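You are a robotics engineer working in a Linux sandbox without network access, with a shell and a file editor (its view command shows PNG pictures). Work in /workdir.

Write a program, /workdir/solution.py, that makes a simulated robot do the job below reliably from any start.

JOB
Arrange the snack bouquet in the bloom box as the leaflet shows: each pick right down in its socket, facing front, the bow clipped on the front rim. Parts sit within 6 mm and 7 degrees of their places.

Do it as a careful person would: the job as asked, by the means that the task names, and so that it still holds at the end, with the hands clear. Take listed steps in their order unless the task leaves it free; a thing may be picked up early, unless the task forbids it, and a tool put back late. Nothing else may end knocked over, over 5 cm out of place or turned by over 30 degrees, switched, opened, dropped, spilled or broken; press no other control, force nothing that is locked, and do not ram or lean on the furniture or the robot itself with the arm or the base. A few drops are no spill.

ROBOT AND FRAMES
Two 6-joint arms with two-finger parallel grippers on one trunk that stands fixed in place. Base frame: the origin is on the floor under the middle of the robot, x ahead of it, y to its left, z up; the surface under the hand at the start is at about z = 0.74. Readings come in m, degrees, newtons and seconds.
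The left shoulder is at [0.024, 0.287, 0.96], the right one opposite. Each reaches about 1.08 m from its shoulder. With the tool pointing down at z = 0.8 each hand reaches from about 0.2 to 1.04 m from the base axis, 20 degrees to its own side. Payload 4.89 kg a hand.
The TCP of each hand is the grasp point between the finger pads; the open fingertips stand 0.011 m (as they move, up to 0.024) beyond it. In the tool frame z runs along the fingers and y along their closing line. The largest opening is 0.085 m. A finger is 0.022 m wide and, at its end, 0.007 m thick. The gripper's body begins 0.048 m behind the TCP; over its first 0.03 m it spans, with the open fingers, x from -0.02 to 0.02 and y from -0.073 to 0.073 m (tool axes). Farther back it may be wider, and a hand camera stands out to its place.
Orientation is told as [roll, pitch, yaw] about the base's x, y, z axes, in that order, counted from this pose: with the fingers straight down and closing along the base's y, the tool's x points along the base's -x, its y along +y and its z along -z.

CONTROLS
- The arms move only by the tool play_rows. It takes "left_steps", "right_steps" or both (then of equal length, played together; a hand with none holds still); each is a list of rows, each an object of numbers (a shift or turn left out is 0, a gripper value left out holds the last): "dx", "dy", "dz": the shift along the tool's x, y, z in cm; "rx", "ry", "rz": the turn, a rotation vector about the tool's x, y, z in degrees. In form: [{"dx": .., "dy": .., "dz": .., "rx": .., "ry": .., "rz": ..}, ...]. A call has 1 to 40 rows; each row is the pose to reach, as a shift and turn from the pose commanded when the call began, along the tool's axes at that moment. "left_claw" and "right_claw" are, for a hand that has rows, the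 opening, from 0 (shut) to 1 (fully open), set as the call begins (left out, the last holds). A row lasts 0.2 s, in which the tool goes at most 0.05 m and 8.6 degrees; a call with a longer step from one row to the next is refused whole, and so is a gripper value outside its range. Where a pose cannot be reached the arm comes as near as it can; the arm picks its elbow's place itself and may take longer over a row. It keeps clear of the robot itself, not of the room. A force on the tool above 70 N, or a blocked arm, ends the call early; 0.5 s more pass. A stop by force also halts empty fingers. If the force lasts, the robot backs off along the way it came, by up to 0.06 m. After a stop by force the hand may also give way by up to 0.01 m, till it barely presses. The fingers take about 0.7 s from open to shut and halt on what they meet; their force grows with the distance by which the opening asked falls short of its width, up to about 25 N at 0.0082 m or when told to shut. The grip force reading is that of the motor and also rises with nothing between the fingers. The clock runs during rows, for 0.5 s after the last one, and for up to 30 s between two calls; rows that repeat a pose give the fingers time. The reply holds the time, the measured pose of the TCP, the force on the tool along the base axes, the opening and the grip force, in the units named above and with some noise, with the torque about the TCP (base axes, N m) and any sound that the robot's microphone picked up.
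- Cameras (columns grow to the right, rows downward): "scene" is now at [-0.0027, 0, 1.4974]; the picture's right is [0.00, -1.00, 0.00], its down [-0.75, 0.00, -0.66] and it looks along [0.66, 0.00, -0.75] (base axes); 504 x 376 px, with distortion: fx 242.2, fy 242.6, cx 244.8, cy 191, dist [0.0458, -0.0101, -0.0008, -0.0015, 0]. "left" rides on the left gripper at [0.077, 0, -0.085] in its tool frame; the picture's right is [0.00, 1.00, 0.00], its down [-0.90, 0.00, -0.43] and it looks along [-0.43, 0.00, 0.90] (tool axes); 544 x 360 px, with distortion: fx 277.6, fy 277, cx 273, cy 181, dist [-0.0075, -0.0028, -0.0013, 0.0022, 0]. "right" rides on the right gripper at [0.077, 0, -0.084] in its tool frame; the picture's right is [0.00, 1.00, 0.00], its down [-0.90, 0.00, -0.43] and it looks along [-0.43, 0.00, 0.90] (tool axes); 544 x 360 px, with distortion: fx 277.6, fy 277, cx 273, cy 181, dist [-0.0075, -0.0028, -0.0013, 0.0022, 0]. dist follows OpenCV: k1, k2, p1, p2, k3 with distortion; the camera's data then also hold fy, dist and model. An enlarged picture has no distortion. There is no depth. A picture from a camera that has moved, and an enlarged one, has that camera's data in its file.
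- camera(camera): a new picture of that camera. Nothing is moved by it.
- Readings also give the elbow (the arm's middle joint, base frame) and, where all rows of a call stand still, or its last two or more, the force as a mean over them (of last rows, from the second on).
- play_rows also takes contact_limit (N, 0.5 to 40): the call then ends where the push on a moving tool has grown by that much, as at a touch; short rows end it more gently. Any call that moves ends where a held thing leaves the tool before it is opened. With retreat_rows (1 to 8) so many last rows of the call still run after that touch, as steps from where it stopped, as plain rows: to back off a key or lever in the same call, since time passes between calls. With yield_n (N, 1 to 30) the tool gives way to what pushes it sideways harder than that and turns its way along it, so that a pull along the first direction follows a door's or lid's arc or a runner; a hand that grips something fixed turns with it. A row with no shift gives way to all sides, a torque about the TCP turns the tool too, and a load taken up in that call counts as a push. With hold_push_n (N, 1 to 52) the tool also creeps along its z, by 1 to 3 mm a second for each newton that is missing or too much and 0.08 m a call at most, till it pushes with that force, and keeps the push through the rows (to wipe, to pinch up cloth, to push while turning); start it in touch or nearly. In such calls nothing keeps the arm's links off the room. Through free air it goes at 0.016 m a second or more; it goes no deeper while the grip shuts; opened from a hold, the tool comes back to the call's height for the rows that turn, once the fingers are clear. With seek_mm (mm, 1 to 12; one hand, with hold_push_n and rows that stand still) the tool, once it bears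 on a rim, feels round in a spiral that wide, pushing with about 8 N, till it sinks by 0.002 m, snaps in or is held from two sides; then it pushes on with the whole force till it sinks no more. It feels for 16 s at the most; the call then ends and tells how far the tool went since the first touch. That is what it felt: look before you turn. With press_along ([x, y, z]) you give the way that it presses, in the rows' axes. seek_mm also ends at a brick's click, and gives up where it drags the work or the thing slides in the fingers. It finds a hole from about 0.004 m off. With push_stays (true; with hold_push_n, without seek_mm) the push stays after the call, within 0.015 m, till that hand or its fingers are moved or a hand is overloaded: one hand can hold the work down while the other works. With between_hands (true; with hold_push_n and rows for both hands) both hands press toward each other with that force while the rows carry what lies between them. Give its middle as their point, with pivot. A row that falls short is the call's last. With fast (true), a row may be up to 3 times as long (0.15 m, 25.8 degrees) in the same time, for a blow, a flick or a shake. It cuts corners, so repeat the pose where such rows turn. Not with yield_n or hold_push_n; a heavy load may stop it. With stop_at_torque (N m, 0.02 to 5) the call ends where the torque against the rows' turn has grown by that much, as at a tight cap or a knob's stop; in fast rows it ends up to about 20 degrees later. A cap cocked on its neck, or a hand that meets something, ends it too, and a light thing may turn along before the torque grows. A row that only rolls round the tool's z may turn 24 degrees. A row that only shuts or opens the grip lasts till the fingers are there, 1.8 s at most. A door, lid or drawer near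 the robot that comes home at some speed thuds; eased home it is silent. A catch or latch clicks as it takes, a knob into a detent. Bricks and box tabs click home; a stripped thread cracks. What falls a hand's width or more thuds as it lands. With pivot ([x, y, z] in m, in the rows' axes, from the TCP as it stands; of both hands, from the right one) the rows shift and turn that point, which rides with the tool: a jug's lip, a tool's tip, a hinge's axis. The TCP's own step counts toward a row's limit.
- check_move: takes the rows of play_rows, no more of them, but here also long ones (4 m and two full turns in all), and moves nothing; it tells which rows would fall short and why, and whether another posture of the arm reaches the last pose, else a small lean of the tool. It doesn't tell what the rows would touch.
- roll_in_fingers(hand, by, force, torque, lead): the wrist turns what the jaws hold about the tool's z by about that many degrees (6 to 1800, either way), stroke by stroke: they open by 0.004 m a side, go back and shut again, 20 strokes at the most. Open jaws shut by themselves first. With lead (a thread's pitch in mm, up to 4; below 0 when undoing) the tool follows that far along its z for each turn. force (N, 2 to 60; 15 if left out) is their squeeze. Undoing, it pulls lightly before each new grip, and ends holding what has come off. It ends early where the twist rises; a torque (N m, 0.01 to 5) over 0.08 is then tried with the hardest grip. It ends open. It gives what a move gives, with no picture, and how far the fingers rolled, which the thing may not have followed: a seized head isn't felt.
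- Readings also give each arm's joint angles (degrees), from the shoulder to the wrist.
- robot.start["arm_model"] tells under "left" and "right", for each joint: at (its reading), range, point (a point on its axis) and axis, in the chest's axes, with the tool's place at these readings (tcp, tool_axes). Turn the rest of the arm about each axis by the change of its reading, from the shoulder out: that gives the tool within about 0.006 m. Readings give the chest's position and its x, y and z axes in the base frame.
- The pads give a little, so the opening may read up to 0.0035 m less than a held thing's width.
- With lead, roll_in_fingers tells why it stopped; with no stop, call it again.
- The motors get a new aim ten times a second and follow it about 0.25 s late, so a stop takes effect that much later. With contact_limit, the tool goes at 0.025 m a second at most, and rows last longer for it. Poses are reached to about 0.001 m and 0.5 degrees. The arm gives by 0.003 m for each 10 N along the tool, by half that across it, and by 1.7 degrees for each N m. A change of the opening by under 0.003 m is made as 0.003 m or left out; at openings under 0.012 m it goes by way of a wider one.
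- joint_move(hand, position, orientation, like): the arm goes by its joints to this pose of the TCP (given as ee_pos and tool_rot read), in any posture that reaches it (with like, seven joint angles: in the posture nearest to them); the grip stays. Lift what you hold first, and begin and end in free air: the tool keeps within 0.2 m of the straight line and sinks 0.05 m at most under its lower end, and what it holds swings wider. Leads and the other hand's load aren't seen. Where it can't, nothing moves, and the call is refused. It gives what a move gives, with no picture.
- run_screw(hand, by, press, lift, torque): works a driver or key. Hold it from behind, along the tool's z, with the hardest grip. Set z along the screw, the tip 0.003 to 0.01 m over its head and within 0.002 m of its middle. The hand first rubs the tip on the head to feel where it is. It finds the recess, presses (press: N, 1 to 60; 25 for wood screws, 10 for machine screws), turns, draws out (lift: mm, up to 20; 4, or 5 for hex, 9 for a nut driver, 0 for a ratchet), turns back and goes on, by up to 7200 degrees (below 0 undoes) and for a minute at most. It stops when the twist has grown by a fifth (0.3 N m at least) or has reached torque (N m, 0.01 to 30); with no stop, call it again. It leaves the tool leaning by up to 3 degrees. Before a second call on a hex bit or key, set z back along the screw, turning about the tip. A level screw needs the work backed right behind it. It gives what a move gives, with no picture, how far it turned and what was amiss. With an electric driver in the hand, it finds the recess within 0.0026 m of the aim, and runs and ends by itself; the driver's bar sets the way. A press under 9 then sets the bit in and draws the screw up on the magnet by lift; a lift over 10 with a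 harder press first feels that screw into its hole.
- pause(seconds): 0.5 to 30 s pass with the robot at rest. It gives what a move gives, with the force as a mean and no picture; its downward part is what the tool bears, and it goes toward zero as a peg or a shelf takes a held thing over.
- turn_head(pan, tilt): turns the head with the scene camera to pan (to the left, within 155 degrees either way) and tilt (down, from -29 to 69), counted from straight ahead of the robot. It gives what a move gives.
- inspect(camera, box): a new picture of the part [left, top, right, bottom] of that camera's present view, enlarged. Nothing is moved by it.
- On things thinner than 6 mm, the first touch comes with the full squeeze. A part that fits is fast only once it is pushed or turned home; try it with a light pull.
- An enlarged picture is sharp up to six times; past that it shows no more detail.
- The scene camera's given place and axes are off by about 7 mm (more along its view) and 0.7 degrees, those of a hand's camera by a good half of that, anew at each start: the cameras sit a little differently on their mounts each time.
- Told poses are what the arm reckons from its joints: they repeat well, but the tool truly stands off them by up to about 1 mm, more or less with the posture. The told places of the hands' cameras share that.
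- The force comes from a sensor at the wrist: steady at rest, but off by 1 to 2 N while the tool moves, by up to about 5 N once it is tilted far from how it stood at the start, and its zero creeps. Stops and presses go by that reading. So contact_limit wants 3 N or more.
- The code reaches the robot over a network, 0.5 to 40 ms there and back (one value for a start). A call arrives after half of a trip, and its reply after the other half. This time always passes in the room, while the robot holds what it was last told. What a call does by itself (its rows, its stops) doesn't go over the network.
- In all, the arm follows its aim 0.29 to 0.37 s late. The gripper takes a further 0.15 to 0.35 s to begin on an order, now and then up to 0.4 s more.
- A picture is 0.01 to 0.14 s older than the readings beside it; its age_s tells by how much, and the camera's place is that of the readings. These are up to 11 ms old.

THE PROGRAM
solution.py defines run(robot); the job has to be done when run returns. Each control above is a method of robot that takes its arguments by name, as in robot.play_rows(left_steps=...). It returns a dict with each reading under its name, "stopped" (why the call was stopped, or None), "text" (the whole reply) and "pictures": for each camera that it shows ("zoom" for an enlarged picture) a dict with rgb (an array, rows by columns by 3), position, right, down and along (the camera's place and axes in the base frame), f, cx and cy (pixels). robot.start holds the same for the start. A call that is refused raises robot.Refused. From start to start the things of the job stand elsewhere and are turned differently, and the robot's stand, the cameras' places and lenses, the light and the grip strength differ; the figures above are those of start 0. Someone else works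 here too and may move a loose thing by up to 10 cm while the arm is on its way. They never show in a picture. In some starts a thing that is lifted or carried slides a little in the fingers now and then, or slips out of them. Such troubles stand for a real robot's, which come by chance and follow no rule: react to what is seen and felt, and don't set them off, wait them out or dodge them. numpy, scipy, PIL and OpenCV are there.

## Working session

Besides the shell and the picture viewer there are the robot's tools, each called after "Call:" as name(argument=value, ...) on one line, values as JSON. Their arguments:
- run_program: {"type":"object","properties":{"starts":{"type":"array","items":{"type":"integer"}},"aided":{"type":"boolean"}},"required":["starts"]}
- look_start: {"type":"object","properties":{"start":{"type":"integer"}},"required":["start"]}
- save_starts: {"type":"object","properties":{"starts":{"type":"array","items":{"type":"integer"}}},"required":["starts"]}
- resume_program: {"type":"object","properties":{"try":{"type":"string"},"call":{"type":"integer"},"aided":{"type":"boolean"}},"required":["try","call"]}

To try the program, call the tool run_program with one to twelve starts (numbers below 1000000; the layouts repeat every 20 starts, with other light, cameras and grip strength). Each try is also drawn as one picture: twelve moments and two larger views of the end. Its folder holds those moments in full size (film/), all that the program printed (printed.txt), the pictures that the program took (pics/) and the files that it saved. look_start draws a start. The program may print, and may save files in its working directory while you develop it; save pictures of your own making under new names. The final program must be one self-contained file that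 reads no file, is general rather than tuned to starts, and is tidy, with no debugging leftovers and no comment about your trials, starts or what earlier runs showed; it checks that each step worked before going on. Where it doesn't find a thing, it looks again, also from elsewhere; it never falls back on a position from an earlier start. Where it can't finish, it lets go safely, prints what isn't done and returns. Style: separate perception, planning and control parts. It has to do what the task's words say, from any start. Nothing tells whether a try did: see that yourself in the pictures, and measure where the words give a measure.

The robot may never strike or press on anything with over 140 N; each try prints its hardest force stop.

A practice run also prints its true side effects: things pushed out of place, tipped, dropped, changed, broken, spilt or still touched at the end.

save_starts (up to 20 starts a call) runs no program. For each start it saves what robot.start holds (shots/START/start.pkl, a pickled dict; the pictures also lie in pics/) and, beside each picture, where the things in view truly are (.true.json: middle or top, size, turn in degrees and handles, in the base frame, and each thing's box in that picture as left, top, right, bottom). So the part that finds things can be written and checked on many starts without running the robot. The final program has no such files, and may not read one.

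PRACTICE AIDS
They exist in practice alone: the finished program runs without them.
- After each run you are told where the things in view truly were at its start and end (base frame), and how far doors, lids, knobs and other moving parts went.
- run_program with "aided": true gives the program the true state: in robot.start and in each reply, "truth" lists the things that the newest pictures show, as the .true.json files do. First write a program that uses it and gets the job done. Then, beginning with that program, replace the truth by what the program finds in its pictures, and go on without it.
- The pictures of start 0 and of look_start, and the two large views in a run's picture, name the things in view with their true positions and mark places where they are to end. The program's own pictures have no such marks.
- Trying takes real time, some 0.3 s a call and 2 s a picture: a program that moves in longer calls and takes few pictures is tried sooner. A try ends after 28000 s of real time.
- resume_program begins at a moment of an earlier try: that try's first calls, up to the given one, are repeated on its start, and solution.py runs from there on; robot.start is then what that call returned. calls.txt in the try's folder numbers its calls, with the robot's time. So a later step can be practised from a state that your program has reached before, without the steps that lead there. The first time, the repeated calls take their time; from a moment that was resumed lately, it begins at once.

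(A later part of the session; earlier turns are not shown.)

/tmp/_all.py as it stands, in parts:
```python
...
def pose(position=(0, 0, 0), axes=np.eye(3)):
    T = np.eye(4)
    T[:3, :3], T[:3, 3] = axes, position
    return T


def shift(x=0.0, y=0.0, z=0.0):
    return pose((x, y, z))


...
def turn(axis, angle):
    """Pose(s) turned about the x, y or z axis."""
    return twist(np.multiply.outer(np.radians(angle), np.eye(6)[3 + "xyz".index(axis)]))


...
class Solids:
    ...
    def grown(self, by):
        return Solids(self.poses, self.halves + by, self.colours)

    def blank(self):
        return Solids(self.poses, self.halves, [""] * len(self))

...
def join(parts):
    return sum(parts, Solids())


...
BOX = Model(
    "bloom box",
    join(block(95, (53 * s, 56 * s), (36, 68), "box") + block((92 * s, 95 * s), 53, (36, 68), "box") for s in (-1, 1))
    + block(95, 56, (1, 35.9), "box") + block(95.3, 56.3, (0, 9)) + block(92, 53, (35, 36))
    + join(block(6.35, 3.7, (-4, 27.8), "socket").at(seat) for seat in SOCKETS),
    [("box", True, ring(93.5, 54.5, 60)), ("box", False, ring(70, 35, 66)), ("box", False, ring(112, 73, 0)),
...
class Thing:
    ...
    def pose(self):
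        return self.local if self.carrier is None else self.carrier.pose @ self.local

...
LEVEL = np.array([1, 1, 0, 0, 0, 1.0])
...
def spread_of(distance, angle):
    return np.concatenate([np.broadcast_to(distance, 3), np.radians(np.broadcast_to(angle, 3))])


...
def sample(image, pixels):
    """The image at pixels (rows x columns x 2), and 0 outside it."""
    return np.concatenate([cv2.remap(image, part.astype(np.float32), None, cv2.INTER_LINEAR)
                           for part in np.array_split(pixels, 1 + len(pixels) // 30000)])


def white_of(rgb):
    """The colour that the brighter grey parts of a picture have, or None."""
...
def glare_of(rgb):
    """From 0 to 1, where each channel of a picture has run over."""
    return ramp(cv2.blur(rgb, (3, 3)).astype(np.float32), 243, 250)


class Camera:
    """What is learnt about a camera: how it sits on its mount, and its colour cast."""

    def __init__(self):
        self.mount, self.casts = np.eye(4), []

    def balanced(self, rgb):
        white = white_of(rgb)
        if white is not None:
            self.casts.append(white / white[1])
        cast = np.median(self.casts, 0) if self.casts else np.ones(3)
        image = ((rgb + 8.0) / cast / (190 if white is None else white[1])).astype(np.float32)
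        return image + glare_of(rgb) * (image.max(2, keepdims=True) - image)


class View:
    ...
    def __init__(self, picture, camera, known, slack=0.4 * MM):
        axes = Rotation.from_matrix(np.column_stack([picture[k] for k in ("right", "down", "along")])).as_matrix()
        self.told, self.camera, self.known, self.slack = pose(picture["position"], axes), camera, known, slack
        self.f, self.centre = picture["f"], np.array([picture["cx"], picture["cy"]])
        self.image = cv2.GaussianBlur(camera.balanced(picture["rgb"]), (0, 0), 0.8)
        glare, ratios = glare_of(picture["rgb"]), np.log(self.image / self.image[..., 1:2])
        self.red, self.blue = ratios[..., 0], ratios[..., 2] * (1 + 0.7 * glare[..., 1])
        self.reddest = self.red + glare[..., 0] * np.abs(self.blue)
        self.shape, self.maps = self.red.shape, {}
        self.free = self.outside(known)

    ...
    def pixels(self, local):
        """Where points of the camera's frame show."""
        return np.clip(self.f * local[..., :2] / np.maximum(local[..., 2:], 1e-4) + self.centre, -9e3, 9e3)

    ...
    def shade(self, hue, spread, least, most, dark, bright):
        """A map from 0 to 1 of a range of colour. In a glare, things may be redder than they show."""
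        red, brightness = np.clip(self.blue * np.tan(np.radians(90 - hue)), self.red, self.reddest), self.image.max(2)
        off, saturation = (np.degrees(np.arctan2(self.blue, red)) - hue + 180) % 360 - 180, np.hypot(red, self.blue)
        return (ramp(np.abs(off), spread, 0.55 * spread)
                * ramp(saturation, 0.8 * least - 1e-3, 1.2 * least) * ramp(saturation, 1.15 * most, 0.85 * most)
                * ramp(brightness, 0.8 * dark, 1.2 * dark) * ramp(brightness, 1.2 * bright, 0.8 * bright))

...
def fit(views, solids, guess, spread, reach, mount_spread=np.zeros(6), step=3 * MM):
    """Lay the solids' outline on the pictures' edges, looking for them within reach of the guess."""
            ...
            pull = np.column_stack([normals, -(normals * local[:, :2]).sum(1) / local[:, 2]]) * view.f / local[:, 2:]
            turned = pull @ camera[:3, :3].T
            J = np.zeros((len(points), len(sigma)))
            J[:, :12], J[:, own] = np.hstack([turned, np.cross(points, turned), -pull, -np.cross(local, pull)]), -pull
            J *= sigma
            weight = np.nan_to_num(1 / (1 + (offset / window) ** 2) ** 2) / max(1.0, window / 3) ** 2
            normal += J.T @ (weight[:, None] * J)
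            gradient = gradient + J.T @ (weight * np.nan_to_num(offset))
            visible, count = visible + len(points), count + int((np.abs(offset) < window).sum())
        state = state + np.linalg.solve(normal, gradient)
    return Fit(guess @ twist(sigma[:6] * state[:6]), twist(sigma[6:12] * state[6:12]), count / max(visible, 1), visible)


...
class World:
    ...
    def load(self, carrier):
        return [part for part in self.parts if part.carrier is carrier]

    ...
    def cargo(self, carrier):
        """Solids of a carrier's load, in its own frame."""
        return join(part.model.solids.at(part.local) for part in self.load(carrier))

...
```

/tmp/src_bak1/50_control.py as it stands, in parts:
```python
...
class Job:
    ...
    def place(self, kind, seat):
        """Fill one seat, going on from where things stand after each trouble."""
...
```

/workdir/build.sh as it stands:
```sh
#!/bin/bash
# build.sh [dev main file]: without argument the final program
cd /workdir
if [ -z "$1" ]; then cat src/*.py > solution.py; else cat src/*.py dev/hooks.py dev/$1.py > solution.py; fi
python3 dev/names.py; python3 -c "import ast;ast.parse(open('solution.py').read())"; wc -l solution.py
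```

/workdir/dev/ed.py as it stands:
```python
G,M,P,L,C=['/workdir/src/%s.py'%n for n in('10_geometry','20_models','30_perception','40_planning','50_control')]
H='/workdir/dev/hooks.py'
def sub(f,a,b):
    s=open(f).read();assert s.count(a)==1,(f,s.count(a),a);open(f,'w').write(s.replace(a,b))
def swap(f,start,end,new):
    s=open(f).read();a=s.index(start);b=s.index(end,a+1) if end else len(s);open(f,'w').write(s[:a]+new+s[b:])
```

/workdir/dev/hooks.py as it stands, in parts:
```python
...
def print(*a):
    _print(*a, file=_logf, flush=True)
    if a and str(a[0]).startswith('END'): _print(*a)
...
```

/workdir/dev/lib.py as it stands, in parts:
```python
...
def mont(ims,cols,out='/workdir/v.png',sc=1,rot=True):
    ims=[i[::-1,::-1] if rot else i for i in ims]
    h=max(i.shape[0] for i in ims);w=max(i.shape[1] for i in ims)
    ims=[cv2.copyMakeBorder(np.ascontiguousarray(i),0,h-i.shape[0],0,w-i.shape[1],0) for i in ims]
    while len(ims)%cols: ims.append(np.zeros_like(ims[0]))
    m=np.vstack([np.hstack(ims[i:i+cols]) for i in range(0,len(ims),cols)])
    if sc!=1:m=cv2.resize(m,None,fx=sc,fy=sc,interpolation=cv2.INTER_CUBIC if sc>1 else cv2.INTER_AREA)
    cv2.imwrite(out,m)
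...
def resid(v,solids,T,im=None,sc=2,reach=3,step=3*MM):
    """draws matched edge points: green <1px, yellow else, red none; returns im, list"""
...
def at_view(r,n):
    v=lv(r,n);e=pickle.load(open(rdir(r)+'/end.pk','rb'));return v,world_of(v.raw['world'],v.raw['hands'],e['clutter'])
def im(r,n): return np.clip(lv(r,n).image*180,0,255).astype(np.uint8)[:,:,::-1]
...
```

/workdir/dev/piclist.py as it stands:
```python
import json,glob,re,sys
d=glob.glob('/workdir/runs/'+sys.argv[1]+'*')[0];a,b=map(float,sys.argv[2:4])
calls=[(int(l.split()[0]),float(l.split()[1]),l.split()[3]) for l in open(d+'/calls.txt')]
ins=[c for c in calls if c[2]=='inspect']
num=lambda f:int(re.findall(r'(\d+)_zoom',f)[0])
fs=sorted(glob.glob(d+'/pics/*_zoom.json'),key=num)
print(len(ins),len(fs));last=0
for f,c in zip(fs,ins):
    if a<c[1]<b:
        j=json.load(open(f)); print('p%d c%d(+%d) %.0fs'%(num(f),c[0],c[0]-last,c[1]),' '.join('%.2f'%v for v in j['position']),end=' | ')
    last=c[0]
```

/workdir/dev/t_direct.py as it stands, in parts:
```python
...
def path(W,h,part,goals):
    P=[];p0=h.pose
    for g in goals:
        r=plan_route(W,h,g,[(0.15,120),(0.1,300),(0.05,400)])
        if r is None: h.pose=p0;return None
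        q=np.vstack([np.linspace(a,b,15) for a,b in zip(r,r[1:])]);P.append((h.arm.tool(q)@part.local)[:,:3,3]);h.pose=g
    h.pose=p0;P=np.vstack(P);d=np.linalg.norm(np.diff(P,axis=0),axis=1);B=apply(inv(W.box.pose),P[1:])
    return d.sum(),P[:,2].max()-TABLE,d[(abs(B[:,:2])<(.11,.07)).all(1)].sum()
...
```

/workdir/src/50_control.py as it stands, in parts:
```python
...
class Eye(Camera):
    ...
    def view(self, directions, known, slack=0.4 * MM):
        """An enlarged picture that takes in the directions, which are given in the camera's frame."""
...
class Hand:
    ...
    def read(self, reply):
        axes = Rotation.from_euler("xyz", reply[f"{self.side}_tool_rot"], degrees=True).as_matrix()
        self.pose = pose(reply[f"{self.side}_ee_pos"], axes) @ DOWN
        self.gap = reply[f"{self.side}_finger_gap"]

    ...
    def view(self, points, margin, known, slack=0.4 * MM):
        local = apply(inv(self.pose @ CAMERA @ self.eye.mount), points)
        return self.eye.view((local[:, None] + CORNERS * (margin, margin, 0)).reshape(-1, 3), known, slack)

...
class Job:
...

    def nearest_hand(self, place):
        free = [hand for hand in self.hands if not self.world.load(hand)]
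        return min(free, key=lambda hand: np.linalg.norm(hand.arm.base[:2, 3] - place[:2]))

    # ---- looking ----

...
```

```bash
cd /workdir && python3 dev/piclist.py 041_start138 100 900 | sed 's/ | /|/g' | cut -c1-4200
```

```text
201 201
p64 c51(+2) 101s 0.67 -0.47 1.09|p66 c53(+2) 104s 0.49 -0.36 1.10|p69 c55(+2) 108s 0.59 -0.18 1.10|p73 c58(+3) 118s 0.77 0.26 1.15|p75 c60(+2) 121s 0.57 0.34 1.15|p78 c62(+2) 125s 0.49 0.09 1.10|p82 c65(+3) 134s 0.53 -0.34 1.04|p95 c75(+10) 164s 0.67 -0.01 0.96|p101 c80(+5) 174s 0.44 0.16 0.96|p103 c82(+2) 175s 0.41 -0.05 0.99|p110 c88(+6) 188s 0.54 0.11 1.00|p112 c90(+2) 189s 0.54 0.11 0.99|p127 c103(+13) 220s 0.59 -0.21 1.02|p140 c114(+11) 250s 0.67 -0.04 0.96|p143 c117(+3) 255s 0.44 0.13 0.96|p146 c119(+2) 256s 0.37 -0.07 0.97|p151 c124(+5) 268s 0.54 0.05 1.05|p153 c126(+2) 270s 0.54 0.05 0.99|p167 c138(+12) 299s 0.59 -0.30 1.01|p178 c147(+9) 326s 0.67 -0.08 0.96|p182 c151(+4) 333s 0.44 0.09 0.96|p184 c153(+2) 334s 0.37 -0.11 0.97|p190 c158(+5) 345s 0.54 -0.03 1.07|p192 c160(+2) 347s 0.54 -0.03 1.01|p205 c172(+12) 379s 0.65 -0.29 1.05|p218 c183(+11) 410s 0.63 -0.02 0.98|p222 c187(+4) 417s 0.44 0.16 1.00|p224 c189(+2) 418s 0.45 -0.08 1.04|p227 c192(+3) 427s 0.51 -0.22 1.07|p229 c194(+2) 429s 0.55 -0.22 1.01|p245 c208(+14) 458s 0.63 -0.02 0.98|p248 c211(+3) 463s 0.50 0.16 1.00|p250 c213(+2) 464s 0.44 -0.07 1.04|p254 c217(+4) 474s 0.55 -0.22 1.07|p256 c219(+2) 476s 0.55 -0.22 1.01|p272 c234(+15) 507s 0.63 0.02 0.98|p277 c238(+4) 514s 0.44 0.20 1.00|p279 c240(+2) 516s 0.44 -0.04 1.04|p283 c244(+4) 525s 0.51 -0.21 1.07|p285 c246(+2) 527s 0.55 -0.21 1.01|p304 c263(+17) 567s -0.00 -0.01 1.50|p306 c265(+2) 573s 0.68 0.03 1.27|p308 c267(+2) 576s 0.56 0.07 1.27|p311 c270(+3) 582s 0.53 -0.17 1.27|p315 c274(+4) 592s -0.01 -0.04 1.50|p318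 c276(+2) 600s 0.63 -0.12 1.13|p323 c281(+5) 612s -0.01 -0.04 1.50|p325 c283(+2) 620s 0.63 -0.12 1.13|p330 c288(+5) 631s -0.01 -0.04 1.50|p333 c290(+2) 639s 0.63 -0.12 1.13|p337 c294(+4) 649s -0.01 -0.04 1.50|p339 c296(+2) 657s 0.63 -0.12 1.13|p344 c301(+5) 668s -0.01 -0.04 1.50|p347 c303(+2) 676s 0.64 -0.12 1.13|p352 c308(+5) 688s -0.01 -0.04 1.50|p354 c310(+2) 696s 0.64 -0.12 1.13|p359 c315(+5) 707s -0.01 -0.04 1.50|p362 c317(+2) 715s 0.63 -0.12 1.13|p366 c321(+4) 725s -0.01 -0.04 1.50|p368 c323(+2) 733s 0.63 -0.12 1.12|p373 c328(+5) 744s -0.01 -0.04 1.50|p375 c330(+2) 752s 0.64 -0.12 1.13|p381 c335(+5) 764s -0.01 -0.04 1.50|p383 c337(+2) 771s 0.63 -0.12 1.13|p388 c342(+5) 783s -0.01 -0.04 1.50|p390 c344(+2) 791s 0.63 -0.12 1.13|p400 c353(+9) 822s 0.60 -0.16 1.05|p402 c355(+2) 827s 0.33 -0.09 1.05|p404 c357(+2) 831s 0.52 0.08 1.12|p407 c359(+2) 841s 0.53 -0.29 1.03|p409 c361(+2) 845s 0.33 -0.11 0.94|p411 c363(+2) 848s 0.42 0.10 0.99|p414 c366(+3) 858s -0.01 -0.04 1.50|p416 c368(+2) 862s 0.54 -0.38 1.17|p418 c370(+2) 866s 0.61 -0.23 1.17|p420 c372(+2) 869s 0.73 -0.28 1.17|p423 c375(+3) 876s -0.01 0.02 1.50|p425 c377(+2) 882s 0.70 0.23 1.17|p428 c379(+2) 888s 0.51 0.12 1.17|p430 c381(+2) 891s 0.66 0.08 1.17|
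```

```bash
cd /workdir && cat > dev/pushes.py <<'E'
import sys,glob,re
for d in sorted(glob.glob('/workdir/runs/'+sys.argv[1]+'*')):
    L=[l.split() for l in open(d+'/calls.txt')]
    s=['%s%.1f'%({'play_rows':'r','pause':'P','inspect':'I','turn_head':'H'}[L[k][3]],float(L[k][1])-float(L[k-1][1])) for k in range(len(L))]
    idx=[k for k,x in enumerate(s) if x[0]=='I']
    for a,b in zip(idx,idx[1:]):
        P=[k for k in range(a,b) if s[k][0]=='P' and float(s[k][1:])>1.9]
        if P and len(P)!=2: print(d[-3:],a+1,' '.join(x if x[0]=='r' else 'P' for x in s[P[0]:P[-1]+5]).replace('r',''))
E
python3 dev/pushes.py 041
```

```text
132 418 P 5.5 P 2.5 P 1.1 P 4.6 1.8 3.3 1.7
132 831 P 3.2 1.7 2.3 1.5
132 857 P 3.2 1.9 2.3 1.5
132 883 P 5.7 P 2.5 P 1.1 P 3.8 1.9 3.3 5.0
132 1124 P 4.3 P 1.1 P 1.0 P 1.0 P 1.1 P 2.1 3.3 2.1 2.0
134 764 P 2.0 1.2 2.2 1.4
134 792 P 3.1 1.6 2.2 1.4
134 866 P 4.3 P 1.0 P 1.0 P 1.0 P 2.3 3.4 6.7 2.4
135 595 P 4.3 P 1.1 P 1.1 P 1.1 P 1.0 P 2.8 3.4 2.6 2.1
136 620 P 5.4 P 2.4 P 1.1 P 3.6 2.1 3.5 2.5
136 739 P 4.3 P 1.1 P 1.1 P 1.1 P 1.8 3.3 5.4 2.4
137 628 P 5.5 P 2.6 P 1.1 P 4.2 1.9 3.3 2.3
137 787 P 4.1 P 1.1 P 1.1 P 1.1 P 1.1 P 2.4 3.5 6.2 2.7
138 194 P 3.2 1.8 2.2 1.4
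138 219 P 3.2 1.7 2.2 1.4
138 246 P 3.3 1.8 2.2 1.4
138 879 P 4.0 P 1.0 P 1.0 P 1.0 P 2.6 3.4 1.9 1.7
139 688 P 4.3 P 1.0 P 1.0 P 2.2 3.4 2.3 3.9
140 361 P 5.4 P 2.4 P 1.0 P 3.4 2.2 1.4 2.4
140 390 P 5.4 P 2.4 P 1.0 P 3.4 2.2 1.4 2.8
140 456 P 5.6 P 2.2 P 1.0 P 3.4 2.2 1.4 3.0
140 788 P 4.0 P 1.0 P 1.0 P 1.0 P 1.8 3.2 6.0 2.2
141 492 P 5.7 P 2.5 P 1.1 P 4.2 1.9 3.3 2.2
141 656 P 4.1 P 1.1 P 1.1 P 1.1 P 2.1 3.3 2.6 2.0
142 292 P 5.6 P 2.2 P 1.0 P 3.4 2.2 1.4 2.3
142 404 P 5.6 P 2.4 P 1.0 P 4.8 1.7 3.4 2.3
142 746 P 2.2 1.4 2.2 1.4
142 769 P 5.0 2.4 2.2 1.4
142 888 P 3.9 2.2 2.2 1.4
142 912 P 5.3 P 2.1 P 1.0 P 3.4 2.2 1.4 3.4
142 1080 P 4.0 P 1.0 P 1.8 3.1 2.5 1.9
142 1282 P 4.0 P 1.0 P 1.0 P 1.0 P 1.0 P 2.8 3.4 1.7 2.0
143 723 P 4.2 P 1.1 P 1.1 P 1.1 P 2.1 3.3 1.9 2.2
```

```bash
cd /workdir && ./build.sh main_try
```

```text
unused zlib
2342 solution.py
```

Call:
run_program(starts=[133,138,140,1016,1027,1030], aided=true)

```text
start 133: the program ran to its end; ended at 6232 s after 2450 calls; force stops 0; side effects: none; picture: runs/047_start133/film.png
truly, at the start (base frame, m): bloom box middle [0.644, -0.098, 0.774], turned 107.0 degrees; pink daisy pick middle [0.62, -0.41, 0.748], turned -9.0 degrees; white daisy pick middle [0.704, -0.304, 0.801], turned -85.0 degrees; white daisy pick middle [0.712, -0.399, 0.801], turned -85.0 degrees; pink daisy pick middle [0.764, -0.298, 0.801], turned -85.0 degrees; owl pick middle [0.829, -0.293, 0.828], turned -85.0 degrees; greeting pick middle [0.778, -0.394, 0.823], turned -85.0 degrees; owl pick middle [0.837, -0.389, 0.828], turned -85.0 degrees; coconut pick middle [0.516, 0.195, 0.837], turned -85.0 degrees; wafer pick middle [0.576, 0.201, 0.848], turned -85.0 degrees; wafer pick middle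 [0.584, 0.105, 0.848], turned -85.0 degrees; coconut pick middle [0.525, 0.1, 0.837], turned -85.0 degrees; money pick middle [0.64, 0.206, 0.874], turned -85.0 degrees; money pick middle [0.648, 0.111, 0.874], turned -85.0 degrees; money pick middle [0.699, 0.212, 0.874], turned -85.0 degrees; clip-on bow middle [0.646, -0.308, 0.786], turned -85.0 degrees
truly, at the end (base frame, m): bloom box middle [0.643, -0.098, 0.774], turned 106.0 degrees; pink daisy pick middle [0.708, -0.155, 0.821], turned 107.0 degrees; owl pick middle [0.638, -0.032, 0.847], turned 105.0 degrees; owl pick middle [0.674, -0.156, 0.847], turned 107.0 degrees; coconut pick middle [0.607, -0.005, 0.852], turned 107.0 degrees; wafer pick middle [0.626, -0.063, 0.869], turned 106.0 degrees; wafer pick middle [0.647, -0.137, 0.869], turned 107.0 degrees; coconut pick middle [0.664, -0.195, 0.852], turned 106.0 degrees; money pick middle [0.606, -0.109, 0.896], turned 107.0 degrees; money pick middle [0.509, -0.156, 0.742], turned -1.0 degrees; money pick middle [0.583, -0.03, 0.891], turned 106.0 degrees; clip-on bow middle [0.702, -0.08, 0.794], turned 106.0 degrees; cracker snack box middle [0.67, -0.582, 0.777], turned -88.0 degrees; wafer snack box middle [0.67, -0.657, 0.777], turned -90.0 degrees
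END ['money'] cpu 649

start 138: the program ran to its end; ended at 1545 s after 667 calls; force stops 0; side effects: none; picture: runs/047_start138/film.png
truly, at the start (base frame, m): bloom box middle [0.585, -0.068, 0.774], turned -88.0 degrees; pink daisy pick middle [0.528, -0.38, 0.801], turned -91.0 degrees; white daisy pick middle [0.589, -0.285, 0.801], turned -91.0 degrees; white daisy pick middle [0.588, -0.381, 0.801], turned -91.0 degrees; pink daisy pick middle [0.649, -0.285, 0.801], turned -91.0 degrees; owl pick middle [0.715, -0.286, 0.828], turned -91.0 degrees; greeting pick middle [0.654, -0.381, 0.823], turned -91.0 degrees; owl pick middle [0.714, -0.382, 0.828], turned -91.0 degrees; coconut pick middle [0.514, 0.208, 0.837], turned -88.0 degrees; wafer pick middle [0.573, 0.21, 0.848], turned -88.0 degrees; wafer pick middle [0.576, 0.114, 0.848], turned -88.0 degrees; coconut pick middle [0.516, 0.112, 0.837], turned -88.0 degrees; money pick middle [0.637, 0.212, 0.874], turned -88.0 degrees; money pick middle [0.64, 0.116, 0.874], turned -88.0 degrees; money pick middle [0.697, 0.213, 0.874], turned -88.0 degrees; clip-on bow middle [0.53, -0.284, 0.786], turned -91.0 degrees
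truly, at the end (base frame, m): bloom box middle [0.585, -0.067, 0.774], turned -89.0 degrees; pink daisy pick middle [0.538, 0.006, 0.821], turned -89.0 degrees; white daisy pick middle [0.539, -0.043, 0.823], turned -89.0 degrees; white daisy pick middle [0.54, -0.092, 0.823], turned -92.0 degrees; pink daisy pick middle [0.542, -0.141, 0.821], turned -90.0 degrees; owl pick middle [0.573, -0.132, 0.847], turned -89.0 degrees; greeting pick middle [0.572, -0.067, 0.845], turned -89.0 degrees; owl pick middle [0.57, -0.002, 0.847], turned -88.0 degrees; coconut pick middle [0.59, 0.033, 0.852], turned -88.0 degrees; wafer pick middle [0.592, -0.028, 0.869], turned -89.0 degrees; wafer pick middle [0.594, -0.105, 0.869], turned -90.0 degrees; coconut pick middle [0.595, -0.166, 0.852], turned -88.0 degrees; money pick middle [0.622, 0.017, 0.89], turned -89.0 degrees; money pick middle [0.623, -0.066, 0.896], turned -91.0 degrees; money pick middle [0.625, -0.149, 0.89], turned -90.0 degrees; clip-on bow middle [0.524, -0.068, 0.794], turned -89.0 degrees
END [] cpu 49

start 140: the program ran to its end; ended at 1905 s after 817 calls; force stops 0; side effects: none; picture: runs/047_start140/film.png
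truly, at the start (base frame, m): bloom box middle [0.691, -0.006, 0.774], turned 39.0 degrees; pink daisy pick middle [0.834, -0.244, 0.801], turned -31.0 degrees; white daisy pick middle [0.783, -0.143, 0.801], turned -31.0 degrees; white daisy pick middle [0.865, -0.192, 0.801], turned -31.0 degrees; pink daisy pick middle [0.814, -0.092, 0.801], turned -31.0 degrees; owl pick middle [0.848, -0.035, 0.828], turned -31.0 degrees; greeting pick middle [0.899, -0.136, 0.823], turned -31.0 degrees; owl pick middle [0.93, -0.085, 0.828], turned -31.0 degrees; coconut pick middle [0.422, 0.168, 0.837], turned -73.0 degrees; wafer pick middle [0.479, 0.186, 0.848], turned -73.0 degrees; wafer pick middle [0.507, 0.094, 0.848], turned -73.0 degrees; coconut pick middle [0.437, 0.039, 0.763], turned 55.0 degrees; money pick middle [0.54, 0.205, 0.874], turned -73.0 degrees; money pick middle [0.569, 0.113, 0.874], turned -73.0 degrees; money pick middle [0.597, 0.223, 0.874], turned -73.0 degrees; clip-on bow middle [0.752, -0.193, 0.786], turned -31.0 degrees
truly, at the end (base frame, m): bloom box middle [0.688, -0.005, 0.774], turned 39.0 degrees; pink daisy pick middle [0.658, -0.087, 0.821], turned 37.0 degrees; white daisy pick middle [0.697, -0.056, 0.823], turned 37.0 degrees; white daisy pick middle [0.735, -0.025, 0.823], turned 36.0 degrees; owl pick middle [0.646, -0.056, 0.847], turned 39.0 degrees; greeting pick middle [0.696, -0.015, 0.845], turned 38.0 degrees; coconut pick middle [0.605, -0.061, 0.852], turned 38.0 degrees; wafer pick middle [0.652, -0.023, 0.869], turned 38.0 degrees; wafer pick middle [0.713, 0.025, 0.869], turned 40.0 degrees; coconut pick middle [0.761, 0.062, 0.852], turned 38.0 degrees; money pick middle [0.599, -0.027, 0.89], turned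 39.0 degrees; money pick middle [0.729, 0.076, 0.89], turned 39.0 degrees; money pick middle [0.664, 0.025, 0.896], turned 39.0 degrees; clip-on bow middle [0.727, -0.052, 0.794], turned 38.0 degrees
END [] cpu 66

start 1016: the program ran to its end; ended at 1891 s after 781 calls; force stops 0; side effects: none; picture: runs/047_start1016/film.png
truly, at the start (base frame, m): bloom box middle [0.582, 0.037, 0.774], turned -18.0 degrees; pink daisy pick middle [0.446, -0.289, 0.801], turned -75.0 degrees; white daisy pick middle [0.479, -0.181, 0.801], turned -75.0 degrees; white daisy pick middle [0.504, -0.273, 0.801], turned -75.0 degrees; pink daisy pick middle [0.553, -0.161, 0.771], turned 112.0 degrees; owl pick middle [0.601, -0.148, 0.828], turned -75.0 degrees; greeting pick middle [0.568, -0.256, 0.823], turned -75.0 degrees; owl pick middle [0.626, -0.24, 0.828], turned -75.0 degrees; coconut pick middle [0.591, 0.324, 0.76], turned 133.0 degrees; wafer pick middle [0.576, 0.279, 0.848], turned -82.0 degrees; wafer pick middle [0.59, 0.184, 0.848], turned -82.0 degrees; coconut pick middle [0.531, 0.175, 0.837], turned -82.0 degrees; money pick middle [0.639, 0.288, 0.874], turned -82.0 degrees; money pick middle [0.653, 0.193, 0.874], turned -82.0 degrees; money pick middle [0.699, 0.296, 0.874], turned -82.0 degrees; clip-on bow middle [0.423, -0.196, 0.786], turned -75.0 degrees
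truly, at the end (base frame, m): bloom box middle [0.58, 0.039, 0.774], turned -18.0 degrees; pink daisy pick middle [0.497, 0.018, 0.821], turned -16.0 degrees; white daisy pick middle [0.543, 0.003, 0.823], turned -15.0 degrees; white daisy pick middle [0.59, -0.012, 0.823], turned -19.0 degrees; pink daisy pick middle [0.637, -0.026, 0.821], turned -20.0 degrees; owl pick middle [0.638, 0.007, 0.847], turned -17.0 degrees; greeting pick middle [0.576, 0.026, 0.845], turned -17.0 degrees; owl pick middle [0.514, 0.046, 0.847], turned -15.0 degrees; coconut pick middle [0.677, 0.016, 0.852], turned -17.0 degrees; wafer pick middle [0.545, 0.058, 0.869], turned -19.0 degrees; wafer pick middle [0.62, 0.034, 0.869], turned -19.0 degrees; coconut pick middle [0.488, 0.076, 0.852], turned -18.0 degrees; money pick middle [0.514, 0.101, 0.89], turned -18.0 degrees; money pick middle [0.592, 0.075, 0.896], turned -19.0 degrees; money pick middle [0.671, 0.051, 0.89], turned -18.0 degrees; clip-on bow middle [0.562, -0.019, 0.794], turned -18.0 degrees
END [] cpu 75

start 1027: the program ran to its end; ended at 1873 s after 767 calls; force stops 0; side effects: none; picture: runs/047_start1027/film.png
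truly, at the start (base frame, m): bloom box middle [0.625, 0.085, 0.774], turned -76.0 degrees; pink daisy pick middle [0.458, -0.212, 0.801], turned -104.0 degrees; white daisy pick middle [0.531, -0.135, 0.762], turned 0.0 degrees; white daisy pick middle [0.517, -0.227, 0.801], turned -104.0 degrees; pink daisy pick middle [0.596, -0.138, 0.762], turned 122.0 degrees; owl pick middle [0.662, -0.165, 0.828], turned -104.0 degrees; greeting pick middle [0.58, -0.243, 0.823], turned -104.0 degrees; owl pick middle [0.638, -0.258, 0.828], turned -104.0 degrees; coconut pick middle [0.538, 0.357, 0.837], turned -94.0 degrees; wafer pick middle [0.597, 0.352, 0.848], turned -94.0 degrees; wafer pick middle [0.59, 0.257, 0.848], turned -94.0 degrees; coconut pick middle [0.53, 0.261, 0.837], turned -94.0 degrees; money pick middle [0.661, 0.347, 0.874], turned -94.0 degrees; money pick middle [0.654, 0.252, 0.874], turned -94.0 degrees; money pick middle [0.721, 0.343, 0.874], turned -94.0 degrees; clip-on bow middle [0.483, -0.12, 0.786], turned -104.0 degrees
truly, at the end (base frame, m): bloom box middle [0.624, 0.086, 0.774], turned -76.0 degrees; pink daisy pick middle [0.563, 0.147, 0.821], turned -73.0 degrees; white daisy pick middle [0.586, 0.051, 0.823], turned -77.0 degrees; white daisy pick middle [0.574, 0.099, 0.823], turned -77.0 degrees; pink daisy pick middle [0.597, 0.004, 0.821], turned -81.0 degrees; owl pick middle [0.626, 0.02, 0.847], turned -77.0 degrees; greeting pick middle [0.611, 0.083, 0.845], turned -76.0 degrees; owl pick middle [0.596, 0.146, 0.847], turned -76.0 degrees; coconut pick middle [0.655, -0.009, 0.852], turned -76.0 degrees; wafer pick middle [0.623, 0.125, 0.869], turned -77.0 degrees; wafer pick middle [0.641, 0.05, 0.869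], turned -76.0 degrees; coconut pick middle [0.608, 0.184, 0.852], turned -77.0 degrees; money pick middle [0.662, 0.095, 0.896], turned -76.0 degrees; money pick middle [0.643, 0.175, 0.89], turned -77.0 degrees; money pick middle [0.681, 0.015, 0.89], turned -76.0 degrees; clip-on bow middle [0.565, 0.072, 0.794], turned -77.0 degrees
END [] cpu 77

start 1030: the program ran to its end; ended at 1999 s after 817 calls; force stops 0; side effects: none; picture: runs/047_start1030/film.png
truly, at the start (base frame, m): bloom box middle [0.542, 0.105, 0.774], turned 43.0 degrees; pink daisy pick middle [0.48, -0.282, 0.762], turned 2.0 degrees; white daisy pick middle [0.516, -0.181, 0.801], turned -88.0 degrees; white daisy pick middle [0.52, -0.277, 0.801], turned -88.0 degrees; pink daisy pick middle [0.576, -0.178, 0.801], turned -88.0 degrees; owl pick middle [0.642, -0.176, 0.828], turned -88.0 degrees; greeting pick middle [0.586, -0.274, 0.823], turned -88.0 degrees; owl pick middle [0.646, -0.272, 0.828], turned -88.0 degrees; coconut pick middle [0.521, 0.383, 0.837], turned -93.0 degrees; wafer pick middle [0.581, 0.38, 0.848], turned -93.0 degrees; wafer pick middle [0.576, 0.285, 0.848], turned -93.0 degrees; coconut pick middle [0.517, 0.287, 0.837], turned -93.0 degrees; money pick middle [0.645, 0.377, 0.874], turned -93.0 degrees; money pick middle [0.64, 0.282, 0.874], turned -93.0 degrees; money pick middle [0.705, 0.375, 0.874], turned -93.0 degrees; clip-on bow middle [0.458, -0.183, 0.786], turned -88.0 degrees
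truly, at the end (base frame, m): bloom box middle [0.54, 0.103, 0.774], turned 42.0 degrees; pink daisy pick middle [0.625, 0.119, 0.821], turned 42.0 degrees; white daisy pick middle [0.553, 0.053, 0.823], turned 46.0 degrees; white daisy pick middle [0.589, 0.086, 0.824], turned 44.0 degrees; pink daisy pick middle [0.516, 0.02, 0.821], turned 43.0 degrees; owl pick middle [0.597, 0.137, 0.848], turned 41.0 degrees; greeting pick middle [0.549, 0.093, 0.845], turned 42.0 degrees; owl pick middle [0.501, 0.049, 0.847], turned 44.0 degrees; coconut pick middle [0.461, 0.042, 0.852], turned 40.0 degrees; wafer pick middle [0.506, 0.082, 0.869], turned 39.0 degrees; wafer pick middle [0.564, 0.135, 0.87], turned 43.0 degrees; coconut pick middle [0.609, 0.176, 0.852], turned 42.0 degrees; money pick middle [0.453, 0.076, 0.89], turned 42.0 degrees; money pick middle [0.515, 0.131, 0.896], turned 42.0 degrees; money pick middle [0.576, 0.187, 0.89], turned 42.0 degrees; clip-on bow middle [0.583, 0.059, 0.795], turned 42.0 degrees
END [] cpu 74
```

```bash
cd /workdir; ./build.sh; for s in 133 138 140 1016 1027 1030; do echo == $s; grep "^Trouble\|^Not done\|^The " runs/047_start$s/log.txt | cut -c10-75 | uniq -c | awk '{$1=$1};1' | tr '\n' '|' | cut -c1-2600; echo; done
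```

```text
2235 solution.py
== 133
2 the fingers did not close on the pink daisy.|8 the bloom box is not where it was.|4 is nowhere to be seen.|1 in step 4, one money is not in its place.|

== 138

== 140
3 the wafer did not go into its seat.|1 the fingers did not close on the coconut.|

== 1016
1 the fingers did not close on the pink daisy.|1 the fingers did not close on the coconut.|

== 1027
1 the fingers did not close on the white daisy.|1 the fingers did not close on the pink daisy.|1 the white daisy did not go into its seat.|

== 1030
1 the fingers did not close on the pink daisy.|1 the wafer did not go into its seat.|1 the coconut did not go into its seat.|2 the money did not go into its seat.|
```

```bash
cd /workdir && grep -n "not where it was" runs/047_start133/log.txt | grep Trouble | cut -d: -f1 | tr '\n' ' '; n=$(grep -n "Trouble: the bloom box is not" runs/047_start133/log.txt | head -1 | cut -d: -f1); sed -n "$((n-6)),$((n+12))p" runs/047_start133/log.txt | cut -c1-130;  n=$(grep -n "Trouble: the bloom box is not" runs/047_start133/log.txt | tail -1 | cut -d: -f1); sed -n "$((n+6)),$((n+60))p" runs/047_start133/log.txt | grep -v make_way | cut -c1-120 | head -36; echo; grep -E "fit v([0-9]+)-\1 " runs/047_start133/log.txt | grep "\[64[0-9]" | sed 's/.*fit v\([0-9]*\).*sh \(.*\))/\1:\2/' | tr '\n' ' '
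```

```text
332 333 334 357 358 359 383 384 385 409 410 411 435 436 437 462 463 464 488 489 490 516 517 518  1443 c590     find_held v125-127 money -> <[ 509. -211.  799.] 30> 
 1443 c590    gauge moved [-1.56 -0.08 -0.26] [0.14 0.71 0.06] gap 1.2
 1443 c590    route 5 0.15 0.0s [30. 30.]
 1458 c596    fit v128-128 -> Fit([644.61 -96.89 740.  ] 106.2 sh 0.36 n 277) 
 1458 c596    EXC in set_in Trouble the bloom box is not where it was
 1458 c596   EXC in fill Trouble the bloom box is not where it was
Trouble: the bloom box is not where it was.
 1460 c597  closed right 1.2 15.9 [0.3, -0.1, -0.4]
 1460 c597  find_again bloom box
 1460 c597   park left
 1460 c597   park right
 1463 c600   find_stand v129-129 bloom box -> (<[620. -93. 740.] 108> 0.087) 
 1480 c607   find_stand v130-132 bloom box -> (<[646. -99. 740.] 107> 0.030) 
 1480 c607   fit v130-132 -> Fit([645.17 -97.9  740.  ] 106.8 sh 0.75 n 778) 
 1480 c607  fill money
 1480 c607   set_in right money
 1485 c608    gauge right money
 1485 c608     ease_out left
 1504 c617     fit v133-135 -> Fit([ 510.53 -244.16  800.59] 60.4 sh 0.93 n 212) 
 1915 c795   find_stand v188-190 bloom box -> (<[646. -99. 740.] 108> 0.032) 
 1915 c795   fit v188-190 -> Fit([645.17 -97.62 740.  ] 106.8 sh 0.76 n 778) 
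 1915 c795  lay_down right money
 1936 c798   lose money
 1941 c800  fill money
 1941 c800   take left money
 1950 c803    fit v191-191 -> Fit([618.52 156.38 740.  ] -84.0 sh 0.84 n 209) 
 1961 c807    closed left 1.2 15.9 [-0.5, -0.7, 0.0]
 1964 c808   set_in left money
 1972 c810    gauge left money
 1981 c816     fit v192-194 -> Fit([ 512.66 -212.52  802.11] -150.1 sh 0.86 n 180) 
 1981 c816     fit v192-194 -> Fit([ 512.69 -212.49  801.99] -149.6 sh 0.85 n 181) 
 1981 c816     fit v192-194 -> Fit([ 512.71 -212.41  801.52] -149.6 sh 0.85 n 181) 
 1981 c816     fit v192-194 -> Fit([ 512.67 -212.49  802.07] -150.0 sh 0.85 n 181) 
 1981 c816     fit v192-194 -> Fit([ 512.57 -212.53  801.37] -149.8 sh 0.85 n 181) 
 1981 c816     fit v192-194 -> Fit([ 512.55 -212.74  805.31] -149.9 sh 0.84 n 177) 
 1981 c816     fit v192-194 -> Fit([ 512.74 -212.55  794.67] -150.0 sh 0.66 n 186) 
 1981 c816     fit v192-194 -> Fit([ 512.45 -212.6   808.53] -150.0 sh 0.80 n 176) 
 1981 c816     find_held v192-194 money -> <[ 513. -212.  802.] -150> 
 1981 c816    gauge moved [0.24 1.25 1.26] [ 0.35  0.27 -0.31] gap 1.2
 1998 c820    fit v195-195 -> Fit([645.92 -97.45 740.  ] 106.8 sh 0.88 n 330) 
 2002 c822    fit v196-196 -> Fit([645.03 -97.49 740.  ] 106.7 sh 0.74 n 219) 
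 2008 c826    force [-0.4 -1.6  0. ]
 2016 c828    force [ 0.5 -0.4  4.2]
 2021 c829    touch, left [-0.21 -0.57 10.04] F [-0.9, -0.6, 1.9] gap 0.0012
 2026 c831  fill money
 2026 c831   take left money
 2036 c835    fit v197-197 -> Fit([618.27 156.16 740.  ] -84.0 sh 0.81 n 253) 
 2048 c839    closed left 1.2 15.3 [0.2, -0.8, 0.3]
 2052 c840   set_in left money
 2058 c842    gauge left money
 2067 c848     fit v198-200 -> Fit([ 511.18 -174.7   801.69] -149.1 sh 0.88 n 196) 
 2067 c848     fit v198-200 -> Fit([ 511.22 -174.59  801.59] -149.7 sh 0.88 n 195) 
 2067 c848     fit v198-200 -> Fit([ 510.73 -174.38  799.82] -149.8 sh 0.83 n 197) 
 2067 c848     fit v198-200 -> Fit([ 511.16 -174.68  801.79] -149.4 sh 0.88 n 195) 
 2067 c848     fit v198-200 -> Fit([ 510.75 -174.51  800.32] -149.5 sh 0.82 n 197) 

33:0.71 n 426  34:0.72 n 444  39:0.58 n 480  40:0.68 n 388  45:0.72 n 492  46:0.75 n 406  68:0.66 n 266  69:0.67 n 247  78:0.59 n 390  79:0.54 n 324  84:0.63 n 449  85:0.63 n 398  90:0.71 n 391  91:0.62 n 321  100:0.58 n 352  101:0.49 n 309  106:0.79 n 320  107:0.73 n 301  112:0.56 n 349  113:0.41 n 196  118:0.83 n 344  119:0.78 n 139  128:0.36 n 277  136:0.37 n 276  144:0.39 n 275  152:0.40 n 281  160:0.32 n 278  168:0.41 n 282  169:0.34 n 182  177:0.42 n 286  178:0.34 n 190  186:0.33 n 276  195:0.88 n 330  196:0.74 n 219  201:0.63 n 266  202:0.81 n 160  536:0.97 n 137  537:0.85 n 140  538:0.49 n 131  
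```

```bash
cd /workdir && n=$(grep -n " hunt money" runs/047_start133/log.txt | head -1 | cut -d: -f1); sed -n "$n,$((n+60))p" runs/047_start133/log.txt | grep -v "make_way\|route" | cut -c1-110 | head -16; cat > /tmp/t.py <<'E'
exec(open('/workdir/dev/lib.py').read())
r='047_start133';ims=[]
for n in (128,169,113):
    v,W=at_view(r,n);S=BOX.solids+W.cargo(W.box).grown(.002).blank();ims.append(resid(v,S,W.box.pose,sc=1)[0])
ims+=[im(r,n) for n in (203,204,205)]
mont(ims,3)
E
python3 /tmp/t.py
```

```text
 2120 c867  hunt money
 2140 c875   find_loose v203-205 money -> (<[508.  81. 788.] 79> 0.080) 
 2140 c875   study money
 2167 c883    find_loose v206-208 money -> (<[591.  66. 891.] 40> 0.051) 
 2167 c883    fit v206-208 -> Fit([590.43  68.81 887.32] 47.3 sh 0.26 n 153) 
 2193 c896    find_loose v209-214 money -> (<[513.  62. 858.] -21> 0.053) [4s]
 2193 c896    fit v209-214 -> Fit([513.16  59.41 857.93] -26.3 sh 0.22 n 297) 
 2216 c903   find_loose v215-217 money -> (<[557.  59. 792.] 106> 0.087) 
 2216 c903   study money
 2246 c913    find_loose v218-220 money -> (<[571.  52. 804.] 47> 0.023) 
 2246 c913    fit v218-220 -> Fit([570.51  51.74 803.49] 51.6 sh 0.03 n 94) 
 2277 c928    find_loose v221-226 money -> (<[582.  76. 916.] -170> 0.044) [4s]
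 2277 c928    fit v221-226 -> Fit([581.37  69.6  916.28] -170.9 sh 0.22 n 139) 
 2302 c936   find_loose v227-229 money -> (<[511. -39. 744.] 0> 0.457) 
 2302 c936   study money
 2328 c945    find_loose v230-232 money -> (<[ 567. -264.  848.] 150> 0.098) 
```

View /workdir/v.png

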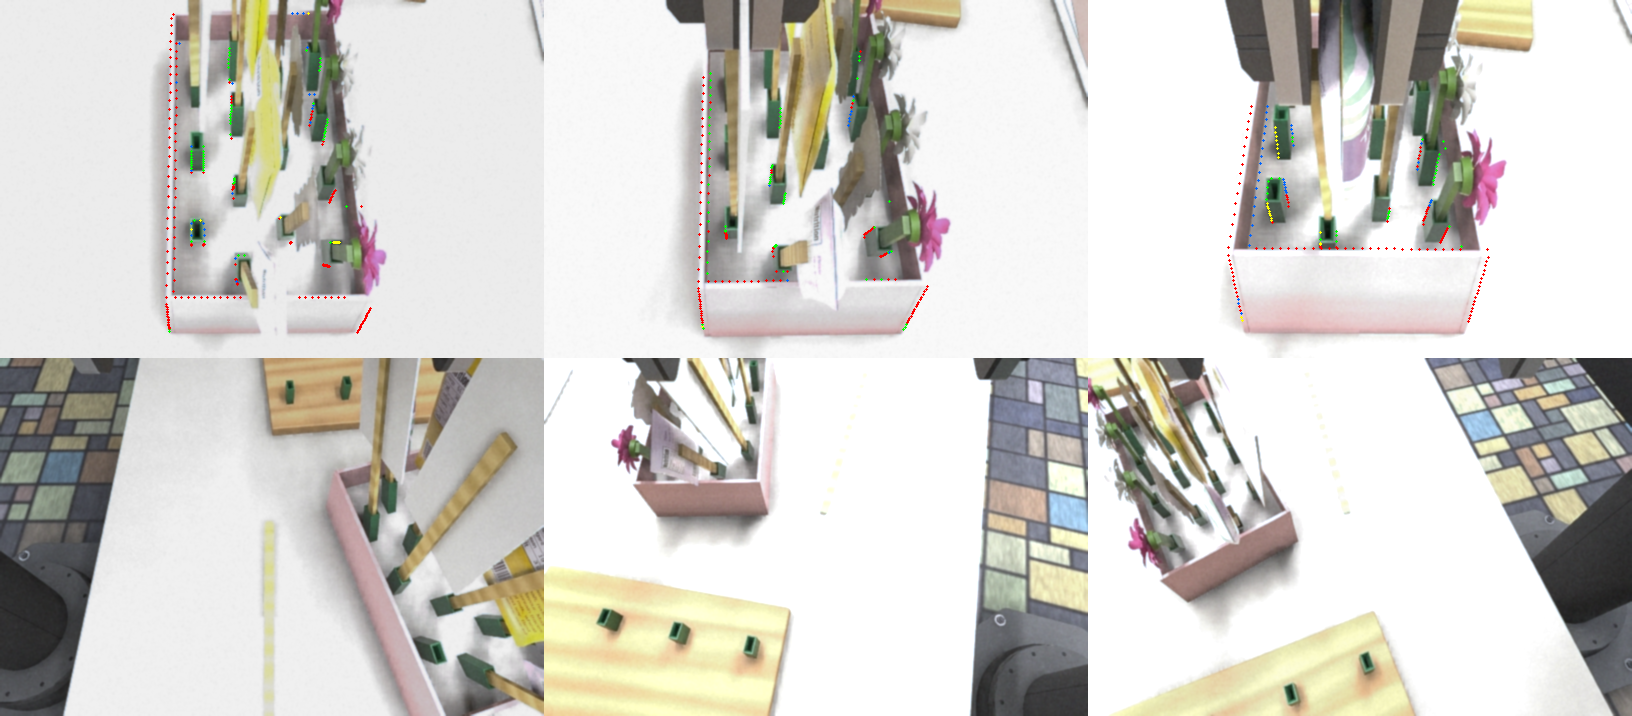

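```bash
cd /workdir && cat > /tmp/e.py <<'E'
import sys;sys.path.insert(0,'/workdir/dev')
from ed import *
sub(P,'''how it sits on its mount, and its colour cast."""''','''how it sits on its mount, its colour cast, and how much it is dazzled."""''')
sub(P,'self.mount, self.casts = np.eye(4), []','self.mount, self.casts, self.glares = np.eye(4), [], []')
sub(P,'''        white = white_of(rgb)
''','''        white, glare = white_of(rgb), glare_of(rgb)
        self.glares.append(glare[..., 1].mean())
''')
sub(P,'image + glare_of(rgb) * (','image + glare * (')
sub(P,'''        self.reddest = self.red + glare[..., 0] * np.abs(self.blue)
        self.shape, self.maps = self.red.shape, {}
''','''        self.glare, self.shape, self.maps = glare[..., 0].copy(), self.red.shape, {}
''')
sub(P,'''        red, brightness = np.clip(self.blue * np.tan(np.radians(90 - hue)), self.red, self.reddest), self.image.max(2)
''','''        reddest, brightness = self.red + self.glare * np.abs(self.blue), self.image.max(2)
        red = np.clip(self.blue * np.tan(np.radians(90 - hue)), self.red, reddest)
''')
sub(P,'''            visible, count = visible + len(points), count + int((np.abs(offset) < window).sum())
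''','''            matched = np.abs(offset) < window
            washed_out = sample(view.glare, (pixels[inside] - normals)[None])[0] @ ~matched
            visible, count = visible + len(points) - int(0.75 * washed_out), count + int(matched.sum())
''')
sub(C,'''    def nearest_hand(self, place):
        free = [hand for hand in self.hands if not self.world.load(hand)]
        return min(free, key=lambda hand: np.linalg.norm(hand.arm.base[:2, 3] - place[:2]))
''','''    def nearest_hand(self, place):
        """The free hand that is to look at a place; one whose camera is dazzled counts as farther off."""
        return min((hand for hand in self.hands if not self.world.load(hand)),
                   key=lambda hand: np.linalg.norm(hand.arm.base[:2, 3] - place[:2]) + 0.6 * np.mean(hand.eye.glares))
''')
E
python3 /tmp/e.py; cat > /tmp/t.py <<'E'
exec(open('/workdir/dev/lib.py').read())
r='047_start133'
for n in (128,169,160,113,39):
    v,W=at_view(r,n);S=BOX.solids+W.cargo(W.box).grown(.002).blank()
    print(n,v.camera.glares,['%.2f/%d'%(f.share,f.visible) for f in [fit([v],S,W.box.pose@d,spread_of(.003,1)*LEVEL,.002) for d in (shift(),shift(.02),shift(0,.012),shift(0,.026),shift(.06,.05),shift(0,-.1),turn('z',15))]])
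E
python3 /tmp/t.py; for s in 140 1030 1027; do grep -B14 "^Trouble.*go into" runs/047_start$s/log.txt | grep "gauge moved\|force\|touch\|^Trouble\|fit v\([0-9]*\)-\1 " | cut -c12-105 | awk '{$1=$1};1'; done
```

```text
128 [np.float32(0.7667729)] ['0.47/217', '0.16/163', '0.03/151', '0.02/145', '0.18/71', '0.18/111', '0.13/118']
169 [np.float32(0.65002155)] ['0.43/144', '0.29/121', '0.01/138', '0.05/131', '0.02/54', '0.09/151', '0.09/74']
160 [np.float32(0.75891536)] ['0.42/215', '0.13/173', '0.02/197', '0.05/153', '0.16/67', '0.14/111', '0.11/122']
113 [np.float32(0.6293924)] ['0.55/146', '0.25/129', '0.00/132', '0.09/100', '0.00/51', '0.04/102', '0.18/134']
39 [np.float32(0.74819696)] ['0.67/417', '0.23/300', '0.06/277', '0.11/301', '0.21/180', '0.05/129', '0.09/335']
gauge moved [-0.42 -3.18 -0.18] [ 0.32 0.11 -1.71] gap 10.8
fit v81-81 -> Fit([689.06 -6.92 740. ] 38.6 sh 0.75 n 373)
fit v82-82 -> Fit([689.33 -7.04 740. ] 38.6 sh 0.77 n 367)
force [ 0.1 -0.2 0. ]
force [-0.7 0.6 0. ]
force [-0.3 0.3 0. ]
force [-0.3 0.1 -0.6]
e wafer did not go into its seat.
gauge moved [-1.61 -3.32 -0.52] [-0.17 0.23 -1.45] gap 10.8
fit v92-92 -> Fit([689.01 -7.18 740. ] 38.6 sh 0.66 n 360)
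fit v93-93 -> Fit([689.2 -7.2 740. ] 38.5 sh 0.79 n 291)
force [-0.2 0. -0.3]
force [-0.5 0. 0.3]
force [-0.5 0.6 -0.3]
force [-0.2 0. -0.7]
e wafer did not go into its seat.
gauge moved [0.52 2.74 2.06] [0.64 0.24 1.03] gap 10.8
fit v97-97 -> Fit([688.82 -7.15 740. ] 38.6 sh 0.68 n 392)
fit v98-98 -> Fit([689.38 -7.12 740. ] 38.5 sh 0.79 n 279)
force [-0.7 -0.1 -0.5]
touch, left [-0.39 -0.75 14.87] F [0.3, -0.2, 2.1] gap 0.0108
e wafer did not go into its seat.
gauge moved [ 1.09 -3.44 -4.99] [-0.38 -0.16 1.13] gap 9.299999999999999
fit v96-96 -> Fit([541.94 103.48 740. ] 42.4 sh 0.80 n 341)
fit v97-97 -> Fit([541.77 103.62 740. ] 42.4 sh 0.80 n 281)
force [ 1. -0.2 1.3]
force [ 0.8 -0.2 0.9]
force [ 0.5 -0.4 1.2]
force [ 0.9 -0.2 0.5]
e wafer did not go into its seat.
gauge moved [-1.07 -5.67 0.31] [-3.19 -0.13 0.29] gap 11.1
fit v113-113 -> Fit([541.24 103.29 740. ] 42.5 sh 0.77 n 315)
fit v114-114 -> Fit([540.96 103.37 740. ] 42.5 sh 0.72 n 221)
force [1.2 0.8 1.5]
touch, left [ 1.48 0.27 14.6 ] F [0.9, -0.1, 2.6] gap 0.0111
e coconut did not go into its seat.
gauge moved [ 0.8 -0.81 0.62] [-0.19 -0.13 -0.39] gap 1.2
fit v134-134 -> Fit([541.33 103.75 740. ] 42.4 sh 0.65 n 292)
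fit v135-135 -> Fit([541.35 103.39 740. ] 42.4 sh 0.69 n 179)
force [1. 1.1 1.2]
touch, left [ 1.83 0.21 15.33] F [0.7, 0.2, 3.4] gap 0.0012
e money did not go into its seat.
gauge moved [ 2.32 -0.75 -3.34] [-0.01 -0.31 -0.2 ] gap 1.2
fit v151-151 -> Fit([541.71 103.22 740. ] 42.6 sh 0.67 n 259)
fit v152-152 -> Fit([540.76 102.74 740. ] 42.6 sh 0.74 n 133)
force [1.1 1.4 0.8]
touch, left [ 1.01 -0.12 17.99] F [1.6, 2.2, 3.7] gap 0.0012
e money did not go into its seat.
gauge moved [ 0.76 0.15 -1.93] [0.2 0.76 1.01] gap 7.9
fit v60-60 -> Fit([624.5 85.87 740. ] -76.5 sh 0.87 n 491)
fit v61-61 -> Fit([624.52 85.65 740. ] -76.5 sh 0.82 n 390)
force [0.6 0.7 0.1]
force [ 0.2 -1.9 4.4]
touch, left [ 0.15 -0.41 17.65] F [1.0, -0.6, 0.6] gap 0.0079
e white daisy did not go into its seat.
```

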